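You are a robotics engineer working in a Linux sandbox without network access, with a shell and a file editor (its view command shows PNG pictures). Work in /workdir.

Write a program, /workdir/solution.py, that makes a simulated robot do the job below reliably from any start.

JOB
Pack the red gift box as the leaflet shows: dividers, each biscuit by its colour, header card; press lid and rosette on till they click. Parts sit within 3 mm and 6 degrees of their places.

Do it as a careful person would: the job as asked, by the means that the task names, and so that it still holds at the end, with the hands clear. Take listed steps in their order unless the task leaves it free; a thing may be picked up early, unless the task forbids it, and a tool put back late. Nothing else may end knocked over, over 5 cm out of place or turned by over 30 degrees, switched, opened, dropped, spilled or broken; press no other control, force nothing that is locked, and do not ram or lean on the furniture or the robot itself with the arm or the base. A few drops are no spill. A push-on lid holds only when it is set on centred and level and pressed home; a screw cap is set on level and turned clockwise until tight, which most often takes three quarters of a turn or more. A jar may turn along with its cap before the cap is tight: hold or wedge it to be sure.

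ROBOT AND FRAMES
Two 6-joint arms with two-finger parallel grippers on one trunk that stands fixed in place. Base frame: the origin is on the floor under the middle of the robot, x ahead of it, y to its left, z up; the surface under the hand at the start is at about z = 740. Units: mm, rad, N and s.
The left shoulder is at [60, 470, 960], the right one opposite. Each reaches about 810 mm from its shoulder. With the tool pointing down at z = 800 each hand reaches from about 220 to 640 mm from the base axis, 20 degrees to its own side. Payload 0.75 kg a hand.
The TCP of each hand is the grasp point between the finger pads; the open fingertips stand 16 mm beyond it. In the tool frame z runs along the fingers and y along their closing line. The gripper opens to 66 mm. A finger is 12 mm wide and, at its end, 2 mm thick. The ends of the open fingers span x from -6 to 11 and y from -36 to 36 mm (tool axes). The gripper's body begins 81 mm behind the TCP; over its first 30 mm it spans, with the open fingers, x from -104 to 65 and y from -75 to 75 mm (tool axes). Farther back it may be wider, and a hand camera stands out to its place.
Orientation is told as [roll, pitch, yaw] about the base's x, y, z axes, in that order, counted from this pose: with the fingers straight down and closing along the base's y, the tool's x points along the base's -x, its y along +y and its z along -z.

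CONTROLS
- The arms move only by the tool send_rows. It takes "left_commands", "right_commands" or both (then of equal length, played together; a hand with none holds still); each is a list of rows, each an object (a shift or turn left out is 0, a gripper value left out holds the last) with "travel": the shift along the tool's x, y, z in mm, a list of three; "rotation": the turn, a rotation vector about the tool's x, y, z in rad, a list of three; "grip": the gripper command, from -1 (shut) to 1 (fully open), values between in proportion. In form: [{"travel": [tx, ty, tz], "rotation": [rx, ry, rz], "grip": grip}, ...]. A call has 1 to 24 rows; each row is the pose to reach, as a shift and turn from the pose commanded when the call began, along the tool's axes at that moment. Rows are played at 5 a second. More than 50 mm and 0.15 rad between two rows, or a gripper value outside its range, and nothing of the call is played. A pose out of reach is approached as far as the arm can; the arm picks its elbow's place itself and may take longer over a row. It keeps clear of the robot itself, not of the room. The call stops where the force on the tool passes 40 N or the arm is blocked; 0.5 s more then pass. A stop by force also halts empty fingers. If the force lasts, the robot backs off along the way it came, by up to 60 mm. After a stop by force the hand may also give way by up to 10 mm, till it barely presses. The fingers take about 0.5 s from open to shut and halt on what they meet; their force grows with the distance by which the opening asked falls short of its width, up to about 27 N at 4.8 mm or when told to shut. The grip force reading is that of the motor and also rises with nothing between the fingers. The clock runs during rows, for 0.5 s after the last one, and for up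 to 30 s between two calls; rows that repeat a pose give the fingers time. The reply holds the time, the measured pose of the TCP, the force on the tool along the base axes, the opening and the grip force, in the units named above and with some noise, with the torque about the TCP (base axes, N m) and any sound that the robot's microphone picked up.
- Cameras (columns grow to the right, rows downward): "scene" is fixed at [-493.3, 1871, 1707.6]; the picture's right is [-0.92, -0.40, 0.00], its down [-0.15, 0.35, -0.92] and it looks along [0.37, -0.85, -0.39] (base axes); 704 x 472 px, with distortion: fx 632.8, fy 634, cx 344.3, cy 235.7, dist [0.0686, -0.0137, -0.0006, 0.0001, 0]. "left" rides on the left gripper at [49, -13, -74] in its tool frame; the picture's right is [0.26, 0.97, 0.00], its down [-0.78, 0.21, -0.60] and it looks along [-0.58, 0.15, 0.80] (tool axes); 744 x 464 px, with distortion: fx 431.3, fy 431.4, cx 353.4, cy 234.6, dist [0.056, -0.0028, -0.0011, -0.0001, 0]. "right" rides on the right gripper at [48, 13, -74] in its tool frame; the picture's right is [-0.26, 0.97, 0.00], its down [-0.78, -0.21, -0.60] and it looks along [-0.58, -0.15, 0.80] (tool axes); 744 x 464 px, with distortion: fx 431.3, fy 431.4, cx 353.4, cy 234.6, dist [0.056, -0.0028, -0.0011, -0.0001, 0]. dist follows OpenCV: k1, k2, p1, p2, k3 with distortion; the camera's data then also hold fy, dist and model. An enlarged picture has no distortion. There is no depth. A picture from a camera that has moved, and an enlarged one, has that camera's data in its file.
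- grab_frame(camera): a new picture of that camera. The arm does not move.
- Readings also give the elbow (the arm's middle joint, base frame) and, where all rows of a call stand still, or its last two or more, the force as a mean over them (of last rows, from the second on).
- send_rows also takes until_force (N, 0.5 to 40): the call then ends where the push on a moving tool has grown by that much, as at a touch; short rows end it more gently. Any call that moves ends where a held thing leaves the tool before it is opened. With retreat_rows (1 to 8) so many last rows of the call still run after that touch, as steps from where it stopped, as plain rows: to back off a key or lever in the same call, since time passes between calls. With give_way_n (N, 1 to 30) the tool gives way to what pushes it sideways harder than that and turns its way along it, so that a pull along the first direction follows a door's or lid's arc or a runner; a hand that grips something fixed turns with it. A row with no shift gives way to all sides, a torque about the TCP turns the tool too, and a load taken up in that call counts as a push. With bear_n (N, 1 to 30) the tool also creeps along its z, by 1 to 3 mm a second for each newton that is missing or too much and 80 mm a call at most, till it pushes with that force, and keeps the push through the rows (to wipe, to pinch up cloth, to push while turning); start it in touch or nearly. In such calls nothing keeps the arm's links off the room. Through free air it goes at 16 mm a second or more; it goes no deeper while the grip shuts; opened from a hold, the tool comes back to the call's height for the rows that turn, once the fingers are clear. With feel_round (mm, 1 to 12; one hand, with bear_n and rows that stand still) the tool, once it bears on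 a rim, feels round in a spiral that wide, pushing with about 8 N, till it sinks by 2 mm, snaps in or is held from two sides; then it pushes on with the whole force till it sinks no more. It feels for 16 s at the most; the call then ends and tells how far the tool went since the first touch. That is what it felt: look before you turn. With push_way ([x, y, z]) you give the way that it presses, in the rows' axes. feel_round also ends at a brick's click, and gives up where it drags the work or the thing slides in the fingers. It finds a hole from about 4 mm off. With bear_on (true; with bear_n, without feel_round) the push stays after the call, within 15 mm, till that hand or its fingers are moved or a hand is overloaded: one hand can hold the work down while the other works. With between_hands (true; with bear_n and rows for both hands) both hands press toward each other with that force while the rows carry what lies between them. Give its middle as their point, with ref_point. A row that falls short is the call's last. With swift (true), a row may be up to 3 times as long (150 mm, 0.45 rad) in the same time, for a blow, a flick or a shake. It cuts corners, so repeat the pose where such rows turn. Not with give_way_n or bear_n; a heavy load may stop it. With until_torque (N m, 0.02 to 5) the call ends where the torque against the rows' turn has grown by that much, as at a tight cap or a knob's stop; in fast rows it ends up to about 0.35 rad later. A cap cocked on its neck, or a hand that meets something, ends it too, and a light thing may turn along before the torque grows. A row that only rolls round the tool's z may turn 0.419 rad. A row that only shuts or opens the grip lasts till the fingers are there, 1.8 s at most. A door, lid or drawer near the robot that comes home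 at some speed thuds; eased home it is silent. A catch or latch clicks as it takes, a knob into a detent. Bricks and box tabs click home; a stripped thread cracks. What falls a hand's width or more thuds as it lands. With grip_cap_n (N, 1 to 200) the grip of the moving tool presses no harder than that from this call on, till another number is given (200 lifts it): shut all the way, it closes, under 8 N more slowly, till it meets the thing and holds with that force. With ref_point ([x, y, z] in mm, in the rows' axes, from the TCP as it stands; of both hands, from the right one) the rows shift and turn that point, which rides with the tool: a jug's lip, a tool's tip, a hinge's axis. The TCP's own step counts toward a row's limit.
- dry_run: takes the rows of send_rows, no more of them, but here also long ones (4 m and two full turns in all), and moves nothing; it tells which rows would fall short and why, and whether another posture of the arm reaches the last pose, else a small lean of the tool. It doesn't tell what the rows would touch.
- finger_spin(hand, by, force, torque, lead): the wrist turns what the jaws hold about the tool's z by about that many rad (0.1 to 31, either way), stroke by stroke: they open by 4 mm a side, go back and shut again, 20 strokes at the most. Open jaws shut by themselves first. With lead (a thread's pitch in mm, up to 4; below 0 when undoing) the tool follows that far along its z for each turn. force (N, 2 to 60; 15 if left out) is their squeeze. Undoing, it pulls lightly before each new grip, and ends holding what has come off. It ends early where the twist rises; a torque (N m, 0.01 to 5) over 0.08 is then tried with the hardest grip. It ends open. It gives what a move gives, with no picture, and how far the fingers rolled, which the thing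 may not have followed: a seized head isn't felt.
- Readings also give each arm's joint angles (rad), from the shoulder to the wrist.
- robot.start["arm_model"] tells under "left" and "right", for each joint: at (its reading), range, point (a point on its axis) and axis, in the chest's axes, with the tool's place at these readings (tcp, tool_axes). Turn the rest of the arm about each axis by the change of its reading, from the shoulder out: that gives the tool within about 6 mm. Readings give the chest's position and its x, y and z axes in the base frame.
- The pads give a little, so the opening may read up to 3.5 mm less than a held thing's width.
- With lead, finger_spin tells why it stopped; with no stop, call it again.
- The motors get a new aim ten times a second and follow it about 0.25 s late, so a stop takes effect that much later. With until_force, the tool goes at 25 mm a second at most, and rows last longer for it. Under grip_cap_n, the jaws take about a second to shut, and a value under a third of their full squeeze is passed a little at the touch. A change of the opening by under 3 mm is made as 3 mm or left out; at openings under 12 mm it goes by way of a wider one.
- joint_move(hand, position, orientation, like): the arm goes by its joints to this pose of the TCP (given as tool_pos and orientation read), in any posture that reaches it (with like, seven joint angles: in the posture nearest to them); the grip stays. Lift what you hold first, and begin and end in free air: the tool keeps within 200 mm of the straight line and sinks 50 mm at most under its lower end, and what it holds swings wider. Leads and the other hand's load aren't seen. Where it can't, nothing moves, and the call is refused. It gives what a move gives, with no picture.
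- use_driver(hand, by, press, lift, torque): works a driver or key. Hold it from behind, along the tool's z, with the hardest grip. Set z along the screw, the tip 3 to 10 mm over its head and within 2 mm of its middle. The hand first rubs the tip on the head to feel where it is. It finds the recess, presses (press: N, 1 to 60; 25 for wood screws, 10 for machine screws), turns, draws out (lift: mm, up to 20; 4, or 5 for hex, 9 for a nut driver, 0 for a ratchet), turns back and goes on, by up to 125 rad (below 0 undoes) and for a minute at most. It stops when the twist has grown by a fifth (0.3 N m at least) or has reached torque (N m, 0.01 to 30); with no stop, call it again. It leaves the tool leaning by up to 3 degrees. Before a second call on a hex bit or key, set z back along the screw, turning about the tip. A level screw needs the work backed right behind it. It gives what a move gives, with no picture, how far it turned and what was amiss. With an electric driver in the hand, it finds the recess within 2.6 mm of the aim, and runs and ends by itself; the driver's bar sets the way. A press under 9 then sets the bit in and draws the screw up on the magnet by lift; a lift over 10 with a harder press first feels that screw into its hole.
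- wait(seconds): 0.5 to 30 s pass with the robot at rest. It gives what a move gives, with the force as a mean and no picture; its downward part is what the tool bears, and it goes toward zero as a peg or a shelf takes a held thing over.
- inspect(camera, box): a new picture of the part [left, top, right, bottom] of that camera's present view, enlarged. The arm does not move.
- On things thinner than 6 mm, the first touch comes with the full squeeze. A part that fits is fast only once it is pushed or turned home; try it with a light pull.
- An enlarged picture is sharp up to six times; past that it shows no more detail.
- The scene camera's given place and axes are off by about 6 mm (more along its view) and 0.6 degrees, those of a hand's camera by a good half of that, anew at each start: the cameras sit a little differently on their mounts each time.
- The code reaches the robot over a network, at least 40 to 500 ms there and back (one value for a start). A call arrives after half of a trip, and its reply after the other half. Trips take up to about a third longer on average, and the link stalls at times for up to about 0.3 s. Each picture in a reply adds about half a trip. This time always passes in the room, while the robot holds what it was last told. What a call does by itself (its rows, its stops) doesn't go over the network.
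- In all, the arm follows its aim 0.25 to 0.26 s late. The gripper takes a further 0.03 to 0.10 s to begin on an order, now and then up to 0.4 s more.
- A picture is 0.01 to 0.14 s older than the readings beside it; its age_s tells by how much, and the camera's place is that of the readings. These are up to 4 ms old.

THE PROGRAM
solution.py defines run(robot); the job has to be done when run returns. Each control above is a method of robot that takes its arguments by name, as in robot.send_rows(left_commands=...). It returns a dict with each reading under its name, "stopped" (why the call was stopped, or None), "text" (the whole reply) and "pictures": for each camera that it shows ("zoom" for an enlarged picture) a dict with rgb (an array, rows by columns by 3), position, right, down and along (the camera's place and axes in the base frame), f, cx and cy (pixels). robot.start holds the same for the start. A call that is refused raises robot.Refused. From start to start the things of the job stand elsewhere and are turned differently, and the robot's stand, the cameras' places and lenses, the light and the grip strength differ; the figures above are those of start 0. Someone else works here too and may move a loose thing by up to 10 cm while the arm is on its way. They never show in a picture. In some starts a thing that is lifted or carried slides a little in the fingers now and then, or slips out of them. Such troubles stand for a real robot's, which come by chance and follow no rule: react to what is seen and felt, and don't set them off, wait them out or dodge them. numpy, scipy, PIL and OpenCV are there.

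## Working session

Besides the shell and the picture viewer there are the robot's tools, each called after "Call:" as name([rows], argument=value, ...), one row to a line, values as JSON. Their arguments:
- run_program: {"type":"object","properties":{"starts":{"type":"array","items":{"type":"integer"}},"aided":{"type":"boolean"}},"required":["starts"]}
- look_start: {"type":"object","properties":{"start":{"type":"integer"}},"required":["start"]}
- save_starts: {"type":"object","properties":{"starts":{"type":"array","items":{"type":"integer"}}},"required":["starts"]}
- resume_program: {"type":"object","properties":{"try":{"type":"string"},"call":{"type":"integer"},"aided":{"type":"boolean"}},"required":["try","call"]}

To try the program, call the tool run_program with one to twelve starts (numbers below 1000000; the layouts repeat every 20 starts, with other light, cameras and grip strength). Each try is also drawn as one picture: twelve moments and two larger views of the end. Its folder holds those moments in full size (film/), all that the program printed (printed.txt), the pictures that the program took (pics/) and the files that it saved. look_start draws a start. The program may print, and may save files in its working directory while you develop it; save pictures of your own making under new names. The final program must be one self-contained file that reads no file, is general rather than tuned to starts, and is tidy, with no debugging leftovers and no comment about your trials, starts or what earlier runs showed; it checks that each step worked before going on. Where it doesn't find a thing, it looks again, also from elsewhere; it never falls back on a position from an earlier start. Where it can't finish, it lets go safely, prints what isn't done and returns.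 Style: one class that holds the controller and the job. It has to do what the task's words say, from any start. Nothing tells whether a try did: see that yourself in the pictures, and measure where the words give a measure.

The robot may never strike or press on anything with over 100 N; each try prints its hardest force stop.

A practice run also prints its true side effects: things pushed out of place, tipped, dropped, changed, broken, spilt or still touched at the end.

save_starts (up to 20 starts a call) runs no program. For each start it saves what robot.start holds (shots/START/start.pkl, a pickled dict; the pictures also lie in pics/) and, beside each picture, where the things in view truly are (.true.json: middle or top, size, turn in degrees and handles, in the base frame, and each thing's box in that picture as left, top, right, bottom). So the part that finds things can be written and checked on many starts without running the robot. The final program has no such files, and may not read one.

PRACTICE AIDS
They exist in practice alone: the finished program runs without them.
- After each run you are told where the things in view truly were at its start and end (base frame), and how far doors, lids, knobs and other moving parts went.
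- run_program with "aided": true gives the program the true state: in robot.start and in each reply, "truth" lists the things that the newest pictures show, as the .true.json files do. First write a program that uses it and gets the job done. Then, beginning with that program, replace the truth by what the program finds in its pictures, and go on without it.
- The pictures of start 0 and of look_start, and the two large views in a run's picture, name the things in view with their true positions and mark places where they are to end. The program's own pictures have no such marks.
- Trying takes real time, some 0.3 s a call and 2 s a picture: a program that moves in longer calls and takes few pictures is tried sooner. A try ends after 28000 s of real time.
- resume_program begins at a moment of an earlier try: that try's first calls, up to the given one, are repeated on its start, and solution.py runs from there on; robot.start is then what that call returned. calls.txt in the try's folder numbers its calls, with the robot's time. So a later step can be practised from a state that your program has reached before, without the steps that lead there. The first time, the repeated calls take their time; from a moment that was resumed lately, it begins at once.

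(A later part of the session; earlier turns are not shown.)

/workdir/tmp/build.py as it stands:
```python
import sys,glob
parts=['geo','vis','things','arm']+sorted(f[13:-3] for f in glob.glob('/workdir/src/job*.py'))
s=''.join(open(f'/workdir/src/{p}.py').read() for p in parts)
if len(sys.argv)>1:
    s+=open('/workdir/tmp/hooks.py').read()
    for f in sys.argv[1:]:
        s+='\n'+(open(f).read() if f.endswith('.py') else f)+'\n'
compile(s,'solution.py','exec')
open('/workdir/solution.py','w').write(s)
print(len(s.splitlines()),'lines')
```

```bash
cd /workdir && wc -l src/*.py tmp/hooks.py tmp/build.py && cat src/geo.py src/arm.py src/things.py
```

```text
  125 src/arm.py
   82 src/geo.py
  398 src/job1.py
  105 src/job2.py
  254 src/job3.py
  102 src/job4.py
    4 src/job5.py
  313 src/things.py
  262 src/vis.py
  139 tmp/hooks.py
   10 tmp/build.py
 1794 total
import itertools
from types import SimpleNamespace as Record

import cv2
import numpy as np
from scipy.spatial.distance import cdist
from scipy.spatial.transform import Rotation

X, Y, Z = np.eye(3)
DOWN = np.diag([-1.0, 1.0, -1.0])


# ---------------------------------------------------------------- poses

def turn(vector):
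    """Rotation matrix of a rotation vector."""
    return cv2.Rodrigues(np.asarray(vector, float))[0]


def about(axis, angle):
    return turn(np.multiply(axis, angle))


def turn_vector(matrix):
    return Rotation.from_matrix(matrix[:3, :3]).as_rotvec()


def pose(place=(0, 0, 0), axes=np.eye(3)):
    result = np.eye(4)
    result[:3, :3] = axes
    result[:3, 3] = place
    return result


def twist(six):
    """Pose made of a shift and a rotation vector."""
    return pose(six[:3], turn(six[3:6]))


def six_of(frame):
    return np.r_[frame[:3, 3], turn_vector(frame)]


def small_twist(frame):
    return np.r_[frame[:3, 3], frame[2, 1], frame[0, 2], frame[1, 0]]


def inverse(frame):
    return pose(-frame[:3, 3] @ frame[:3, :3], frame[:3, :3].T)


def carry(frame, points):
    return np.asarray(points, float) @ frame[:3, :3].T + frame[:3, 3]


def unit(vectors):
    vectors = np.asarray(vectors, float)
    return vectors / np.maximum(np.linalg.norm(vectors, axis=-1, keepdims=True), 1e-9)


def shifted(frame, shift):
    return pose(frame[:3, 3] + shift, frame[:3, :3])


def blend(first, second, share):
    """The pose that lies this share of the way from the first to the second."""
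    axes = turn(share * turn_vector(second[:3, :3] @ first[:3, :3].T)) @ first[:3, :3]
    return pose(first[:3, 3] + share * (second[:3, 3] - first[:3, 3]), axes)


def difference(frame, other):
    """Shift and turn, in base axes, that take the other pose to this one."""
    return np.r_[frame[:3, 3] - other[:3, 3], turn_vector(frame[:3, :3] @ other[:3, :3].T)]


def yaw_of(frame):
    return np.arctan2(frame[1, 0] - frame[0, 1], frame[0, 0] + frame[1, 1])


def hand_axes(yaw, tilt=0.0):
    """The fingers point down, then swing forward by the tilt, away from the hand's camera."""
    return about(Z, yaw) @ about(Y, -tilt) @ DOWN


# ---------------------------------------------------------------- the arms

JOINTS = [0, 1, 3, 4, 5, 6]
WRIST_REACH = 599.0
FRICTION = np.array([0.003, 0.0195, 0.0075, 0.003, 0.004, 0.004])
SAG = np.array([-4.8e-5, -2.0e-5])


def read_pose(reply, name):
    axes = Rotation.from_euler("xyz", reply[name + "_orientation"]).as_matrix() @ DOWN
    return pose(reply[name + "_tool_pos"], axes)


def make_arm(start, name, first):
    """An arm's links and its state; its calibration begins at this index of the belief."""
    model = start["arm_model"][name]
    _, shoulder, _, elbow, _, wrist, _ = np.array(model["point"])
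    chest = pose(start["chest position"], Rotation.from_matrix(np.transpose(start["chest axes"])).as_matrix())
    upper, outward = elbow - shoulder, unit((wrist - shoulder) * (1, 1, 0))
    lens = make_view(start["pictures"][name])
    return Record(name=name, side=np.sign(shoulder[1]), base=chest @ pose(shoulder), upper=np.linalg.norm(upper),
                  fore=np.linalg.norm(wrist - elbow), hand=np.linalg.norm(model["tcp"] - wrist),
                  bend=np.arctan2(upper @ outward, upper[2]) - model["at"][1], limits=np.array(model["range"])[JOINTS],
                  offsets=slice(first, first + 6), shift=slice(first + 6, first + 9),
                  mounting=slice(first + 9, first + 15), flex=slice(first + 15, first + 21),
                  mount=inverse(read_pose(start, name)) @ lens.read, lens=lens,
                  lead=np.array([FRICTION, -FRICTION]), aim=None, joints=None, gap=None, held=None,
                  stopped=True, parked=False, balance=np.ones(3))


def forward(arm, joints):
    """The tool's pose as it is read at these joint angles."""
    upper, fore = joints[1] + arm.bend, joints[1] + joints[2]
    waist = about(Z, joints[0])
    axes = waist @ about(Y, fore) @ about(Z, joints[3]) @ about(Y, joints[4]) @ about(Z, joints[5])
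    wrist = waist @ (arm.upper * np.array([np.sin(upper), 0, np.cos(upper)])
                     + arm.fore * np.array([np.sin(fore), 0, np.cos(fore)]))
    return arm.base @ pose(wrist + arm.hand * axes[:, 2], axes)


def backward(arm, tool, reach=WRIST_REACH):
    """The joint angles at which this pose is read, or None beyond the reach."""
    local = inverse(arm.base) @ tool
    wrist = local[:3, 3] - arm.hand * local[:3, 2]
    span = np.linalg.norm(wrist)
    if not 150 < span <= reach:
        return None
    waist, polar = np.arctan2(wrist[1], wrist[0]), np.arccos(wrist[2] / span)
    upper = polar - np.arccos(min(1.0, (arm.upper ** 2 + span ** 2 - arm.fore ** 2) / (2 * arm.upper * span)))
    fore = polar + np.arccos(min(1.0, (arm.fore ** 2 + span ** 2 - arm.upper ** 2) / (2 * arm.fore * span)))
    rest = (about(Z, waist) @ about(Y, fore)).T @ local[:3, :3]
    return np.array([waist, upper - arm.bend, fore - upper + arm.bend, np.arctan2(rest[1, 2], rest[0, 2]),
                     np.arccos(np.clip(rest[2, 2], -1, 1)), np.arctan2(rest[2, 1], -rest[2, 0])])


def jacobian(arm, joints):
    """Shift and turn of the tool, in base axes, for each joint."""
    tool = forward(arm, joints)
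    return np.column_stack([difference(forward(arm, joints + step), tool) / 1e-5 for step in 1e-5 * np.eye(6)])


def sag(arm, joints):
    """How far the command stands from a joint that rests in the middle of its friction."""
    tool = forward(arm, joints)
    radius = np.linalg.norm((tool[:3, 3] - 120 * tool[:3, 2] - arm.base[:3, 3])[:2])
    levers = np.array([radius, radius - arm.upper * np.sin(joints[1] + arm.bend)])
    return np.r_[0, SAG * levers, 0, 0, 0]


# ---------------------------------------------------------------- room for the hands

def wire(*corners, spacing=14.0):
    """Points along the lines that join these corners."""
    corners = np.array(corners, float)
    return np.vstack([np.linspace(a, b, int(np.linalg.norm(b - a) / spacing) + 2)[:-1]
                      for a, b in zip(corners, corners[1:])] + [corners[-1:]])


def hand_points(gap):
    """Points on the fingers, the rail, the housing and the camera, in the tool's frame."""
    half = gap / 2
    side = np.vstack([wire((-1, half + 2, 16), (-7, half + 9, 0), (-29, half + 27, -48), spacing=3.0),
                      wire((9, half + 2, 16), (12, half + 9, 0), (17, half + 18, -20), (28, half + 27, -45), spacing=3.0),
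                      wire((-1, half, 16), (-29, half + 3, -48)), wire((9, half, 16), (28, half + 3, -45)),
                      wire((-25, 0, -68), (-25, 77, -68), (25, 77, -68), (25, 0, -68)),
                      wire((-25, 0, -104), (-25, 77, -104), (25, 77, -104), (25, 0, -104), spacing=25.0),
                      wire((-85, 23, -85), (-108, 23, -97), (-106, 23, -135), spacing=25.0),
                      [(52, 8, -62), (52, 23, -62), (66, 8, -76), (66, 23, -76), (28, 28, -200), (-28, 28, -200)]])
    return np.vstack([side, side * (1, -1, 1)])


def arm_points(arm, joints):
    """A few points on the hand and the forearm."""
    tool = forward(arm, joints)
    polar = joints[1] + arm.bend
    elbow = carry(arm.base, about(Z, joints[0]) @ (arm.upper * np.array([np.sin(polar), 0, np.cos(polar)])))
    hand = carry(tool, [(0, 30, 10), (0, -30, 10), (0, 45, -40), (0, -45, -40), (0, 65, -85), (0, -65, -85),
                        (0, 0, -85), (45, 0, -75), (-45, 0, -110), (-90, 0, -110), (0, 0, -145)])
    return np.vstack([hand, wire(tool[:3, 3] - arm.hand * tool[:3, 2], elbow, spacing=50.0)])


def block(frame, half, middle=(0, 0, 0)):
    return inverse(frame @ pose(middle)), np.array(half, float)


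def clearance(points, blocks):
    """Least distance of the points from the blocks; below zero inside one."""
    least = np.inf
    for into, half in blocks:
        beyond = np.abs(carry(into, points)) - half
        least = min(least, np.min(np.linalg.norm(np.maximum(beyond, 0), axis=1) + np.minimum(beyond.max(1), 0)))
    return least


def crossed(eye, points, blocks, reach):
    """Whether the lines of sight to the points pass through a block, up to reach mm behind the points."""
    hit = np.zeros(len(points), bool)
    for into, half in blocks:
        start = carry(into, eye)
        way = carry(into, points) - start + 1e-6
        near, far = np.sort([(-half - start) / way, (half - start) / way], 0)
        hit |= np.maximum(near.max(1), 0) < np.minimum(far.min(1), 1 + reach / np.linalg.norm(way, axis=1))
    return hit


# ---------------------------------------------------------------- the things

TABLE = 740.0
TABLE_TOP = (490.0, 0.0), (290.0, 620.0)
CELL = 1.5
GLANCING = 0.6
LEAFLET = Record(half_width=210.0, length=300.0, lean=0.525)
ICINGS = {"brown": is_brown, "pink": is_pink, "green": is_green, "white": is_white}
ICING_EDGES = {colour: white_edge if test is is_white else icing_edge(test) for colour, test in ICINGS.items()}
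CARD_FRAME = 33.65, 31.7
KNOB = 16.5
ROSETTE_RINGS = [(18.3, 0.0, 3.4), (12.0, 7.0, 3.4), (9.0, -10.0, 3.4)]
BOX = Record(half=(74.1, 98.2), height=37.2, wall=3.0, floor=4.0, pitch=47.7, pocket=87.3, pocket_top=20.5)


def finger_outline(gap):
    """Edges of both fingers in the tool's frame."""
    def outline(eye):
        edges = []
        for side in (1, -1):
            def at(x, y, z):
                return x, side * (gap / 2 + y), z
            if side * eye[1] < gap / 2 - 4:
                edges.append(line(at(-1.98, 0.13, 14), at(-19.40, 4.98, -34), -X, dark_edge, spacing=2.0))
                edges.append(line(at(0, -0.07, 16), at(7, -0.07, 16), Z, dark_edge, spacing=1.0))
            edges.append(line(at(9.07, 2.59, 14), at(14.64, 14.86, -14), X, dark_edge, spacing=1.5))
        return edges
    return outline


def box_outline(eye):
    """The box's silhouette, without the pocket and without the foot of a wall that is seen at a glancing angle."""
    half_x, half_y = BOX.half
    edges = prism(eye, rectangle(half_x - 1, half_y - 1), Z, 1.0, BOX.height - 1, red_edge, bevel=1.0, trim=3.0)
    for edge in edges:
        points, rays = edge.points, eye - edge.points
        outward = np.sum(rays * edge.outward * (1, 1, 0), 1)
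        thin(edge, ((points[:, 0] < half_x - 3) | (np.abs(points[:, 1]) > 44))
             & ((points[:, 2] > 2) | (outward > GLANCING * rays[:, 2])))
    return edges


def divider_outline(thing, eye):
    """In the rack only the upper part shows; in the box, or from the divider's own plane, only the top."""
    _, length, height = thing.kind.half
    corners = [(0, length, -height), (0, length, height), (0, -length, height), (0, -length, -height)]
    edges = prism(eye, corners, X, -1.0, 1.0, yellow_edge, spacing=2.5, trim=2.0)
    edgewise = abs(eye[0]) < 0.25 * np.linalg.norm(eye)
    lowest = height - 1 if thing.packed or thing.lodged or edgewise else -height - 1 if thing.arm else -8
    for edge in edges:
        thin(edge, edge.points[:, 2] > lowest)
    return edges


def card_outline(thing, eye):
    """Both edges of the frame that is printed on the face in view; in its stand or pocket, only the upper part."""
    face = np.sign(eye[0])
    corners = [np.array((face, y * CARD_FRAME[0], z * CARD_FRAME[1])) for y, z in ((1, -1), (1, 1), (-1, 1), (-1, -1))]
    edges, lowest = [], -35 if thing.arm and not thing.lodged else -14
    for start, end in zip(corners, corners[1:] + corners[:1]):
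        way = unit(end - start)
        for outward in (np.cross(way, X), np.cross(X, way)):
            edges.append(line(start + 2 * way + 0.5 * outward, end - 2 * way + 0.5 * outward, outward, ink_edge, spacing=2.0))
    for edge in edges:
        thin(edge, (edge.points[:, 2] > lowest) & (abs(eye[0]) > 0.25 * np.linalg.norm(eye)))
    return edges


def biscuit_outline(thing, eye):
    return turned(eye, [(10.5, 0.0, 8.0)], ICING_EDGES[thing.colour], 0.7)


def lid_outline(thing, eye):
    rim = prism(eye, rectangle(*thing.kind.half[:2]), Z, -thing.kind.rest, 0.0, clear_edge, spacing=4.0, trim=6.0)
    return rim + turned(eye, [(8.0, 1.0, 1.0), (8.0, KNOB - 1.3, 1.0)], red_edge)


def rosette_outline(thing, eye):
    return turned(eye, ROSETTE_RINGS, yellow_edge, 0.8)


# ---------------------------------------------------------------- maps of the table

def colours_at(view, points):
    """The colours that a picture shows at these points, and where they count."""
    seen = carry(inverse(view.camera), points)
    pixels = np.clip(project(view, seen), -100, 2000)
    return sample(view.rgb, pixels), (seen[..., 2] > 20) & (sample(view.free, pixels) > 0.99)


def level_grid(area, height, cell=CELL):
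    """Points over an area, given as its middle and half its size: rows run along y, columns along x."""
    xs, ys = (middle + np.arange(-half, half + cell / 2, cell) for middle, half in zip(*area))
    return np.stack(np.broadcast_arrays(xs[None], ys[:, None], TABLE + height), -1)


def plan_view(view, points):
    """The picture laid on a level grid. It counts where the camera looks down on it steeply enough."""
    rgb, counts = colours_at(view, points)
    rays = view.camera[:3, 3] - points
    return rgb, counts & (np.hypot(rays[..., 0], rays[..., 1]) < 1.7 * rays[..., 2])


def blobs(views, area, height, test):
    """Patches at this height that pass the test in nearly all pictures: each one's pose, length and width."""
    points, votes, seen = level_grid(area, height), 0, 0
    for view in views:
        rgb, counts = plan_view(view, points)
        votes, seen = votes + (grow(test(rgb) & counts, 3) & counts), seen + counts
    mask = cv2.morphologyEx((votes > 0.7 * seen).astype(np.uint8), cv2.MORPH_CLOSE, np.ones((4, 4), np.uint8))
    for contour in cv2.findContours(mask, cv2.RETR_EXTERNAL, cv2.CHAIN_APPROX_SIMPLE)[0]:
        middle, size, angle = cv2.minAreaRect(contour)
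        yaw = np.radians(angle - 90 * (size[0] > size[1]))
        place = points[0, 0] + CELL * np.r_[middle, 0] - (CELL / 2, CELL / 2, 0)
        yield pose(place, about(Z, (yaw + np.pi / 2) % np.pi - np.pi / 2)), CELL * max(size), CELL * min(size)


def edge_field(view, points):
    """Edges of a plan view as complex numbers that turn twice as fast as their normals, and where they count."""
    rgb, counts = plan_view(view, points)
    smooth = cv2.GaussianBlur(np.log(rgb + 20), (0, 0), 0.8)
    slope = cv2.Sobel(smooth, -1, 1, 0) + 1j * cv2.Sobel(smooth, -1, 0, 1)
    counts = ~grow(~counts, 3)
    return counts * np.sum(slope ** 2, -1) / (np.sum(np.abs(slope) ** 2, -1) + 0.25 ** 2), counts


def bare_spots(views, area, radius):
    """Places round which the pictures show a plain surface, nearest to the robot's middle line first."""
    points = level_grid(area, 2.0)
    field, seen = (sum(layers) for layers in zip(*(edge_field(view, points) for view in views)))
    plain = sum(is_white(rgb) & counts for rgb, counts in (plan_view(view, points) for view in views)) > 0
    plain &= (seen > 0) & (np.abs(field) < 0.3 * seen)
    room = CELL * cv2.distanceTransform(np.pad(plain, 1).astype(np.uint8), cv2.DIST_L2, 5)[1:-1, 1:-1]
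    return sorted(points[::12, ::12][room[::12, ::12] > radius], key=lambda point: point[0] + 1.5 * abs(point[1]))


def spot_box(views):
    """Where a red rectangle of the box's size fits best: its pose, and how well it fits."""
    cell, evidence = 5.0, 0.0
    points = level_grid(TABLE_TOP, 25.0, cell)
    for view in views:
        rgb, counts = colours_at(view, points)
        evidence = evidence + counts * np.where(is_red(rgb), 1.0, -1.0)
    evidence = np.clip(evidence, -1, 1).astype(np.float32)
    grid = np.stack(np.meshgrid(*[np.arange(-30, 31) * cell] * 2), -1)
    best = (-np.inf, None)
    for yaw in np.radians(np.arange(-88, 90, 4)):
        beyond = np.max(np.abs(grid @ about(Z, yaw)[:2, :2]) - BOX.half, -1)
        kernel = np.select([beyond < 3, beyond < 25], [1.0, -0.5], 0.0).astype(np.float32)
        score = cv2.filter2D(np.maximum(evidence, 0), -1, kernel, borderType=cv2.BORDER_CONSTANT) \
            + cv2.filter2D(np.minimum(evidence, 0), -1, np.maximum(kernel, 0) / 2, borderType=cv2.BORDER_CONSTANT)
        at = np.unravel_index(score.argmax(), score.shape)
        best = max(best, (score[at] / np.sum(kernel > 0) - 0.02 * abs(yaw), pose((*points[at][:2], TABLE), about(Z, yaw))),
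                   key=lambda entry: entry[0])
    return best[::-1]


def spot_leaflet(views, box):
    """The leaflet's pose: that of the leaning plane behind the box on which the pictures agree about the print."""
    grid = np.stack(np.broadcast_arrays(0.0, np.arange(-400.0, 401, 5)[None], np.arange(15.0, 170, 5)[:, None]), -1)

    def inks(frame, points):
        shown = [colours_at(view, carry(frame, points)) for view in views]
        counts = np.array([counts for _, counts in shown])
        ink = np.array([np.clip(redness(rgb), 0, 0.3) for rgb, _ in shown])
        mean = np.sum(ink * counts, 0) / np.maximum(counts.sum(0), 1)
        return mean, np.sum(np.abs(ink - mean) * counts, 0) / np.maximum(counts.sum(0), 1)

    frames = [box @ pose((behind, 0, 0), about(Z, yaw) @ about(Y, LEAFLET.lean))
              for behind in np.arange(100, 200, 6) for yaw in np.radians(np.arange(-9, 10, 3))]
    frame = min(frames, key=lambda frame: inks(frame, grid[:, 55:-55])[1].mean())
    mean, spread = inks(frame, grid)
    printed = np.convolve(np.maximum(mean - 2 * spread, 0).sum(0), np.ones(int(2 * LEAFLET.half_width / 5) - 6), "same")
    return frame @ pose((0, np.mean(grid[0, printed > 0.99 * printed.max(), 1]), 0))


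def spot_dividers(views, area, kind):
    for frame, length, width in blobs(views, area, kind.rest + kind.half[2] - 3, is_yellow):
        if abs(length - 2 * kind.half[1] - 4) < 20 and width < 26:
            yield frame, None


def spot_card(views, area, kind):
    """The card is found by its wooden stand."""
    for frame, length, width in blobs(views, area, 8.0, is_wood):
        if 44 < length < 68 and 10 < width < 42:
            yield frame, None


def spot_rosette(views, area, kind):
    for frame, length, width in blobs(views, area, kind.rest, is_yellow):
        if 38 < width and length < 68:
            yield pose(frame[:3, 3]), None


def spot_lid(views, area, kind):
    """The lid is found by its knob; its yaw is that at which its rim lies on the most edges."""
    for frame, length, width in blobs(views, area, kind.rest + 7, is_red):
        if 10 < width < 23 and length < 36:
            points = level_grid((frame[:2, 3], (132, 132)), kind.rest - 2)
            field, counts = (sum(layers) for layers in zip(*(edge_field(view, points) for view in views)))
            field = field / np.maximum(counts, 1)
            rim = prism(1e4 * Z, rectangle(*kind.half[:2]), Z, 0, 0, None)
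            on_rim, normals = (np.vstack([getattr(edge, key) for edge in rim]) @ (1, 1j, 0) for key in ("points", "outward"))

            def score(yaw):
                cells = np.outer((0.98, 1.0, 1.02), on_rim) * np.exp(1j * yaw) / CELL + len(points) // 2 * (1 + 1j)
                found = field[np.rint(cells.imag).astype(int), np.rint(cells.real).astype(int)]
                return np.mean(np.max(np.real(found * np.conj(normals * np.exp(1j * yaw)) ** 2), 0))

            yaw = max(np.radians(np.arange(-90, 90)), key=score)
            if score(yaw) > 0.1:
                yield pose(frame[:3, 3], about(Z, yaw)), None


def spot_biscuits(views, area, kind):
    """Biscuits are found by their round edges, outside and at the hole, and named by their icing."""
    points = level_grid(area, kind.rest + 1)
    steps = np.arange(-16, 17) * CELL
    offsets = steps[None] + 1j * steps[:, None]
    outer, inner = (np.exp(-((np.abs(offsets) - radius) / 2) ** 2) for radius in (18.8, 4.5))
    rims, double = 0.8 * outer / outer.sum() + 0.2 * inner / inner.sum(), np.exp(2j * np.angle(offsets))
    field, seen = (sum(layers) for layers in zip(*(edge_field(view, points) for view in views)))
    field = field / np.maximum(seen, 1)
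    kernels = [rims * double * (1 + np.cos(np.angle(double) - way)) for way in np.radians([0, 90, 180, 270])]
    score = np.min([sum(cv2.filter2D(np.array(part(field), float), -1, part(kernel)) for part in (np.real, np.imag))
                    for kernel in kernels], 0)
    peaks = (score == cv2.dilate(score, np.ones((31, 31)))) & (score > 0.3)
    icing = (11 * circle(48) + 5 * Z)[None]
    for place in points[peaks][np.argsort(-score[peaks])]:
        rgb = np.vstack([rgb[counts] for rgb, counts in (plan_view(view, place + icing) for view in views)])
        for colour, test in ICINGS.items():
            if len(rgb) and np.mean(test(rgb)) > 0.6:
                yield pose(place), colour


# ---------------------------------------------------------------- kinds of parts

def grasps(height, offsets, tilts, yaws):
    """Poses of the fingertips in a part's frame, each with what speaks against it."""
    return [(pose((0, offset, height), hand_axes(yaw, tilt)), 4 * tilt ** 2 + (offset / 70) ** 2)
            for offset, tilt, yaw in itertools.product(offsets, tilts, yaws)]


HALF_TURNS = 0.0, np.pi
DIAGONALS = np.radians([45, 135, -45, -135])
ALL_ROUND = np.radians(np.arange(0, 360, 15))
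TILTS = 0.0, 0.15, 0.3, 0.45, 0.6

# A part's frame lies at its middle, z up, and a flat part's x is its normal; the lid's lies at the foot of its knob.
#   rest: height of that frame over the table where the part is laid out
#   loose, gripped, seated: doubt about its pose there, in the fingers and in its place
#   taken, set: turns about z that change nothing where it is taken and where it is set
#   width, opening, parting, squeeze: for the fingers
#   entry: height over its place at which it begins to enter; stages: the heights that it passes between two looks
#   astray: how far off it may be on that way
LONG = Record(name="long divider", half=(1.0, 95.0, 14.0), rest=22.0, outline=divider_outline, spot=spot_dividers,
              loose=(5, 1, 0.7, 0.004, 0.015, 0.03), gripped=(3, 0.4, 3, 0.015, 0.06, 0.01),
              seated=(0.6, 0.3, 3, 0.03, 0.03, 0.006), taken=HALF_TURNS, set=HALF_TURNS,
              grasps=grasps(0.0, (24, -24, -62, -72), (-0.3, -0.15, *TILTS), [np.pi / 2]),
              width=2.0, opening=13.0, parting=13.0, squeeze=200,
              entry=34.0, stages=((31, 27, 20), (8, 0)), astray=(2.2, 2.5, 6.0, 0.03, 0.08, 0.025))
SHORT = Record(**{**vars(LONG), "name": "short divider", "half": (1.0, 70.5, 14.0),
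                  "grasps": grasps(0.0, (0, 4, -40, -45), (-0.3, -0.15, *TILTS), [np.pi / 2])})
BISCUIT = Record(name="biscuit", half=(18.5, 18.5, 8.0), rest=12.0, outline=biscuit_outline, spot=spot_biscuits,
                 loose=(6, 6, 0.5, 0.01, 0.01, 0.01), gripped=(3, 0.3, 1.5, 0.01, 0.02, 0.01),
                 seated=(3, 3, 0.3, 0.01, 0.01, 0.01), taken=ALL_ROUND, set=DIAGONALS,
                 grasps=grasps(-1.0, [0], TILTS, [0]), width=37.0, opening=52.0, parting=42.0, squeeze=4, entry=34.0)
CARD = Record(name="card", half=(1.0, 37.0, 35.0), rest=43.0, outline=card_outline, spot=spot_card,
              loose=(8, 4, 0.7, 0.004, 0.04, 0.06), gripped=LONG.gripped,
              seated=(1.5, 1, 4, 0.03, 0.08, 0.01), taken=HALF_TURNS, set=HALF_TURNS,
              grasps=grasps(19.0, (0, -12, -22), (*TILTS, 0.75, 0.9), [np.pi / 2]),
              width=2.0, opening=16.0, parting=16.0, squeeze=200,
              entry=17.0, stages=((14, 9), (0,)), astray=(2.5, 2.2, 3.5, 0.05, 0.08, 0.04))
LID = Record(name="lid", half=(77.5, 101.5, 9.0), rest=9.0, outline=lid_outline, spot=spot_lid,
             loose=(5, 5, 0.6, 0.003, 0.003, 0.03), gripped=(1.5, 0.4, 2, 0.02, 0.04, 0.02),
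             seated=(0.7, 0.7, 1, 0.003, 0.003, 0.005), taken=HALF_TURNS, set=HALF_TURNS,
             grasps=grasps(4.0, [0], TILTS, ALL_ROUND[:12]), width=18.0, opening=34.0, parting=34.0, squeeze=200,
             entry=9.0, stages=((6, 1, -4),), astray=(3.0, 3.0, 4.0, 0.03, 0.03, 0.03))
ROSETTE = Record(name="rosette", half=(22.0, 22.0, 13.0), rest=13.0, outline=rosette_outline, spot=spot_rosette,
                 loose=(6, 6, 0.6, 0.01, 0.01, 0.01), gripped=(3, 1.0, 2, 0.02, 0.06, 0.01),
                 seated=(1, 1, 3, 0.02, 0.02, 0.01), taken=ALL_ROUND, set=ALL_ROUND,
                 grasps=grasps(-4.0, [0], TILTS, [0]), width=43.0, opening=60.0, parting=56.0, squeeze=20,
                 entry=17.0, stages=((13, 6, -3),), astray=(3.0, 3.0, 8.0, 0.1, 0.1, np.pi))
DIVIDERS = LONG, SHORT
FLAT = LONG, SHORT, CARD
KINDS = LONG, SHORT, LID, ROSETTE, CARD, BISCUIT
BISCUIT_GAP = 35.0
CARD_LEANS = 0.12, 0.24, 0.36

# The leaflet's rows of biscuits from near to far, each from left to right.
ROWS = ("brown", "pink", "green", "white"), ("pink", "green", "white", "brown"), ("green", "white", "brown", "pink")


def leaned(place, angle):
    """The card's place in the box's frame, turned about the card's foot so that its top comes towards the box."""
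    foot = carry(place, -CARD.half[2] * Z)
    return pose(foot) @ pose(axes=about(Y, -angle)) @ pose(-foot) @ place


def leaflet_steps():
    """The parts in the leaflet's order, each with its place in the box's frame."""
    def step(kind, x, y, z, yaw=0.0, colour=None):
        return Record(kind=kind, colour=colour, place=pose((x, y, z), about(Z, yaw)), thing=None)

    pitch, floor, lid = BOX.pitch, BOX.floor, BOX.height + 1
    return [*(step(LONG, side * pitch / 2, 0, floor + LONG.half[2]) for side in (1, -1)),
            *(step(SHORT, 0, side * pitch, floor + SHORT.half[2], np.pi / 2) for side in (1, 0, -1)),
            *(step(BISCUIT, (i - 1) * pitch, (1.5 - k) * pitch, floor + BISCUIT.half[2], colour=colour)
              for i, row in enumerate(ROWS) for k, colour in enumerate(row)),
            step(CARD, BOX.pocket, 0, floor + CARD.half[2]), step(LID, 0, 0, lid), step(ROSETTE, 0, 0, lid + ROSETTE.rest)]
```

```bash
cd /workdir && cat src/vis.py
```

```text
# ---------------------------------------------------------------- pictures

def make_view(picture, balance=(1.0, 1.0, 1.0)):
    """A picture without distortion, with its camera's data."""
    rgb = np.minimum(np.asarray(picture["rgb"], np.float32) * np.float32(balance), np.float32(255 * min(balance)))
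    focal, centre = float(picture["f"]), np.array([picture["cx"], picture["cy"]], float)
    if "dist" in picture:
        given = np.array([[focal, 0, centre[0]], [0, picture["fy"], centre[1]], [0, 0, 1]])
        wanted = np.array([[focal, 0, centre[0]], [0, focal, centre[1]], [0, 0, 1]])
        rgb = cv2.undistort(rgb, given, np.asarray(picture["dist"], float), None, wanted)
    axes = Rotation.from_matrix(np.column_stack([picture[k] for k in ("right", "down", "along")]))
    return Record(rgb=rgb, free=free_of_robot(rgb), focal=focal, centre=centre,
                  read=pose(picture["position"], axes.as_matrix()))


def free_of_robot(rgb):
    """One where the picture shows neither its own margin nor a large dark patch, else zero."""
    _, labels, stats, _ = cv2.connectedComponentsWithStats(is_robot(rgb).astype(np.uint8))
    large = (labels > 0) & (stats[:, cv2.CC_STAT_AREA] > 1500)[labels]
    return np.pad(~grow(large, 5)[2:-2, 2:-2], 2).astype(np.float32)


def grow(mask, size):
    return cv2.dilate(mask.astype(np.uint8), np.ones((size, size), np.uint8)) > 0


def white_balance(rgb):
    """Gains that make the table, the commonest light and pale surface, grey."""
    top = rgb.max(-1)
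    pale = rgb[(top > 110) & (top < 248) & (rgb.min(-1) > 0.65 * top)]
    return np.median(pale.mean(1, keepdims=True) / pale, 0) if len(pale) > 2000 else np.ones(3)


def project(view, points):
    """Pixels of points that are given in the camera's frame."""
    return view.centre + view.focal * points[..., :2] / np.maximum(points[..., 2:], 1.0)


def sample(image, pixels):
    pixels = np.asarray(pixels, np.float32)
    if not pixels.size:
        return np.zeros(pixels.shape[:2] + image.shape[2:], np.float32)
    return cv2.remap(image, pixels[..., 0], pixels[..., 1], cv2.INTER_LINEAR, borderMode=cv2.BORDER_CONSTANT)


def redness(rgb):
    return (rgb[..., 0] - np.maximum(rgb[..., 1], rgb[..., 2])) / (rgb[..., 0] + 25.0)


def yellowness(rgb):
    return (rgb[..., 1] - rgb[..., 2]) / (rgb[..., 1] + 25.0)


def paleness(rgb):
    return rgb.min(-1) / (rgb.max(-1) + 1.0)


def is_robot(rgb):
    top = rgb.max(-1)
    return (top < 85) & (top - rgb.min(-1) < 0.3 * top + 12)


def is_red(rgb):
    return (redness(rgb) > 0.36) & (yellowness(rgb) < 0.15)


def is_yellow(rgb):
    return (yellowness(rgb) > np.maximum(0.19, 0.12 + 1.1 * redness(rgb))) & (redness(rgb) > -0.03)


def is_wood(rgb):
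    return (redness(rgb) > 0.1) & (redness(rgb) < 0.26) & (yellowness(rgb) > 0.16) & (yellowness(rgb) < 0.45)


def is_pink(rgb):
    return (yellowness(rgb) < -0.11) & (rgb[..., 0] > 1.12 * rgb[..., 1] + 5) & (redness(rgb) < 0.33)


def is_green(rgb):
    return rgb[..., 1] > 1.1 * np.maximum(rgb[..., 0], rgb[..., 2]) + 4


def is_brown(rgb):
    return (redness(rgb) > 0.19) & (redness(rgb) < 0.42) & (yellowness(rgb) > 0.04) & (yellowness(rgb) < 0.26)


def is_white(rgb):
    return (paleness(rgb) > 0.84) & (rgb.max(-1) > 85)


def red_edge(inside, outside):
    return (redness(inside) > 0.25) & (yellowness(inside) < 0.15) & (redness(inside) > redness(outside) + 0.2) \
        & (outside[..., 1] > inside[..., 1] + 15) & ~is_robot(outside) & ~is_yellow(outside)


def yellow_edge(inside, outside):
    """Near the box, yellow takes on some of its red."""
    tinted = (yellowness(inside) > 0.2) & is_red(outside)
    return (is_yellow(inside) | tinted) & (yellowness(inside) > yellowness(outside) + 0.09) & ~is_robot(outside)


def ink_edge(inside, outside):
    return (redness(inside) > redness(outside) + 0.08) & (redness(outside) < 0.2) & (yellowness(outside) > 0.03)


def clear_edge(inside, outside):
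    return (inside.sum(-1) < outside.sum(-1)) & ~is_robot(inside)


def icing_edge(test):
    return lambda inside, outside: test(inside) & ~is_robot(outside) & ~test(outside)


def white_edge(inside, outside):
    """In the box, white takes on some of its colours."""
    tinted = (paleness(inside) > 0.6) & (paleness(inside) > paleness(outside) + 0.2)
    return (is_white(inside) | tinted) & ~is_robot(inside) & ~is_robot(outside)


def dark_edge(inside, outside):
    return is_robot(inside) & (outside.sum(-1) > 1.5 * inside.sum(-1) + 40)


# ---------------------------------------------------------------- outlines

def line(start, end, outward, test, bevel=0.0, spacing=3.0):
    """Points on a straight edge, with its direction, its outer side and the test of its colours."""
    start, end = np.asarray(start, float), np.asarray(end, float)
    count = max(2, int(np.linalg.norm(end - start) / spacing))
    points = start + np.outer((np.arange(count) + 0.5) / count, end - start)
    return Record(points=points, along=np.tile(unit(end - start), (count, 1)),
                  outward=np.tile(np.asarray(outward, float), (count, 1)), test=test, bevel=bevel, rough=0.0)


def circle(count):
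    angles = np.linspace(0, 2 * np.pi, count, endpoint=False)
    return np.column_stack([np.cos(angles), np.sin(angles), np.zeros(count)])


def turned(eye, rings, test, rough=0.0):
    """Silhouette of a body that is round about z, give or take rough mm. Each ring has a radius, a height and a rounding."""
    edges, rings = [], np.array(rings, float)
    for outward in np.split(circle(72), 8):
        wide, deep = rings[:, :1] - outward @ eye, eye[2] - rings[:, 1:2]
        radius, height, bevel = rings[np.argmax(np.arctan2(wide, deep) + rings[:, 2:] / np.hypot(wide, deep), 0)].T
        edges.append(Record(points=radius[:, None] * outward + np.outer(height, Z), along=np.cross(Z, outward),
                            outward=outward, test=test, bevel=bevel.mean(), rough=rough))
    return edges


def thin(edge, keep):
    edge.points, edge.along, edge.outward = edge.points[keep], edge.along[keep], edge.outward[keep]


def prism(eye, corners, axis, low, high, test, bevel=0.0, spacing=3.0, trim=0.0, ends=(True, True)):
    """Silhouette of a polygon, counter-clockwise about the axis, that is drawn out along that axis."""
    corners = np.asarray(corners, float)
    following = np.roll(corners, -1, 0)
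    normals = unit(np.cross(following - corners, axis))
    facing = np.sum(normals * (eye - corners), 1) > 0
    edges = []
    for i, (start, end, normal) in enumerate(zip(corners, following, normals)):
        cut = unit(end - start) * trim
        for level, sign, wanted in ((low, -1, ends[0]), (high, 1, ends[1])):
            if wanted and (sign * (eye @ axis - level) > 0) != facing[i]:
                edges.append(line(start + cut + level * axis, end - cut + level * axis,
                                  normal + sign * axis, test, bevel, spacing))
        if facing[i] != facing[i - 1] and high - low > 10:
            edges.append(line(start + (low + trim) * axis, start + (high - trim) * axis,
                              normal + normals[i - 1], test, bevel, spacing))
    return edges


def rectangle(half_x, half_y, middle_x=0.0):
    return [(middle_x + sx * half_x, sy * half_y, 0) for sx, sy in ((1, -1), (1, 1), (-1, 1), (-1, -1))]


# ---------------------------------------------------------------- fitting outlines to pictures

def find_edges(view, edges, placed, reach):
    """Looks across each expected edge point, up to reach mm, for a step between the right colours."""
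    points, along, outward = (np.vstack([getattr(e, key) for e in edges]) for key in ("points", "along", "outward"))
    group = np.concatenate([np.full(len(e.points), i) for i, e in enumerate(edges)])
    bevel, rough = np.array([(e.bevel, e.rough) for e in edges])[group].T
    seen = carry(placed, points)
    scale = view.focal / max(np.median(np.r_[seen[:, 2], placed[2, 3]]), 60.0)
    width = float(np.clip(scale * max(reach, 2.5 * rough.max(initial=0)), 2.0, 70.0))
    pixels = project(view, seen)
    tangent = unit(project(view, carry(placed, points + 0.1 * along)) - pixels)
    normal = tangent[:, ::-1] * (1, -1)
    normal *= np.sign(np.sum(normal * (project(view, carry(placed, points + 0.1 * outward)) - pixels), 1))[:, None]
    pixels = pixels + normal * (bevel * view.focal / np.maximum(seen[:, 2], 1.0))[:, None]
    size = np.array(view.rgb.shape[1::-1])
    shown = (seen[:, 2] > 25) & np.all((pixels > 4) & (pixels < size - 5), 1)
    margin = 5
    steps = np.arange(-2 * int(np.ceil(width)) - margin, 2 * int(np.ceil(width)) + margin + 1) * 0.5
    across = np.clip(pixels, -100, 2000)[:, None] + steps[None, :, None] * normal[:, None]
    profile = sum(sample(view.rgb, across + k * tangent[:, None]) for k in (-1.5, -0.5, 0.5, 1.5)) / 4
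    slope = np.linalg.norm(profile[:, 4:] + profile[:, 3:-1] - profile[:, 1:-3] - profile[:, :-4], axis=2) / 2
    before, here, after = (slope[:, margin - 2 + k:slope.shape[1] - margin + 2 + k] for k in (-1, 0, 1))
    inside, outside = profile[:, :-2 * margin], profile[:, 2 * margin:]
    near_inside = profile[:, 2:-2 * margin + 2]
    good = (here >= before) & (here > after) & (here > 5) & shown[:, None]
    good &= np.all((across > 1) & (across < size - 2), 2)[:, 2 * margin:]
    for test in {e.test for e in edges}:
        rows = np.isin(group, [i for i, e in enumerate(edges) if e.test is test])
        good[rows] &= test(inside[rows], outside[rows]) | test(near_inside[rows], outside[rows])
    offsets = steps[margin:-margin]
    score = np.where(good, here / (1 + (offsets / width) ** 2), 0)
    best = score.argmax(1)
    rows = np.flatnonzero(score.max(1) > 0)
    a, b, c = (s[rows, best[rows]] for s in (before, here, after))
    offset = offsets[best[rows]] + 0.25 * (a - c) / np.minimum(a - 2 * b + c, -1e-6)
    facing = np.column_stack([np.ones(len(points)), np.minimum(outward ** 2, 1)])
    return Record(points=points[rows], normal=normal[rows], bevel=bevel[rows], group=group[rows], width=width,
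                  pixels=pixels[rows] + offset[:, None] * normal[rows], rough=scale * rough[rows],
                  facing=facing[rows], expected=(shown & ~is_robot(outside[:, len(offsets) // 2])) @ facing)


def misses(view, match, placed):
    """By how many pixels the edges that were found lie outside the outline, and how that changes with its pose."""
    seen = carry(placed, match.points)
    error = np.sum((match.pixels - project(view, seen)) * match.normal, 1) - match.bevel * view.focal / seen[:, 2]
    depth = np.sum(match.normal * seen[:, :2], 1) + match.bevel
    slope = np.column_stack([-match.normal, depth / seen[:, 2]]) * view.focal / seen[:, 2:]
    return error, np.hstack([slope, np.cross(seen, slope)])


def fit(layout, mean, doubt, reaches, start=None):
    """Finds the unknowns that lay outlines on pictures.

    layout(unknowns) lists (view, outline, the outline's pose in that camera's frame). The unknowns are
    expected about the mean with the covariance doubt; reaches are the search widths in mm, round by round.
    For each outline the result counts the points expected and hit: all of them, and those that face x, y and z.
    """
    root, count = np.linalg.cholesky(doubt), len(mean)
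    state = np.zeros(count) if start is None else np.linalg.solve(root, start - mean)
    information, items = np.eye(count), layout(mean + root @ state)
    for index, reach in enumerate(reaches):
        if index == 0 or reach > 4:
            nearby = [layout(mean + root @ (state + step)) for step in 1e-3 * np.eye(count)]
            motions = [np.column_stack([small_twist(near[i][2] @ inverse(placed)) / 1e-3 for near in nearby])
                       for i, (_, _, placed) in enumerate(items)]
        matches = [find_edges(view, outline(inverse(placed)[:3, 3]), placed, reach) for view, outline, placed in items]
        for share in (0.6, 0.3, 0.15):
            information, pull = np.eye(count), state.copy()
            for (view, _, placed), match, motion in zip(items, matches, motions):
                error, slope = misses(view, match, placed)
                scale = np.maximum(max(share * match.width, 0.6), 2 * match.rough)
                crowd = 1 + np.bincount(match.group)[match.group] / 4.0
                weight = 1 / (1 + (error / scale) ** 2) ** 2 / (crowd * np.maximum(0.25, 0.3 * scale) ** 2)
                slope = slope @ motion
                information += slope.T @ (slope * weight[:, None])
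                pull += slope.T @ (weight * error)
            state = state - np.linalg.solve(information, pull)
            items = layout(mean + root @ state)
    errors = [misses(view, match, placed)[0] for (view, _, placed), match in zip(items, matches)]
    hits = np.array([(np.abs(error) < max(1.2, 0.4 * match.width) + match.rough) @ match.facing
                     for error, match in zip(errors, matches)])
    return Record(values=mean + root @ state, doubt=root @ np.linalg.solve(information, root.T), items=items,
                  matches=matches, errors=errors, hits=hits, expected=np.array([m.expected for m in matches]),
                  strain=float(state @ state))
```

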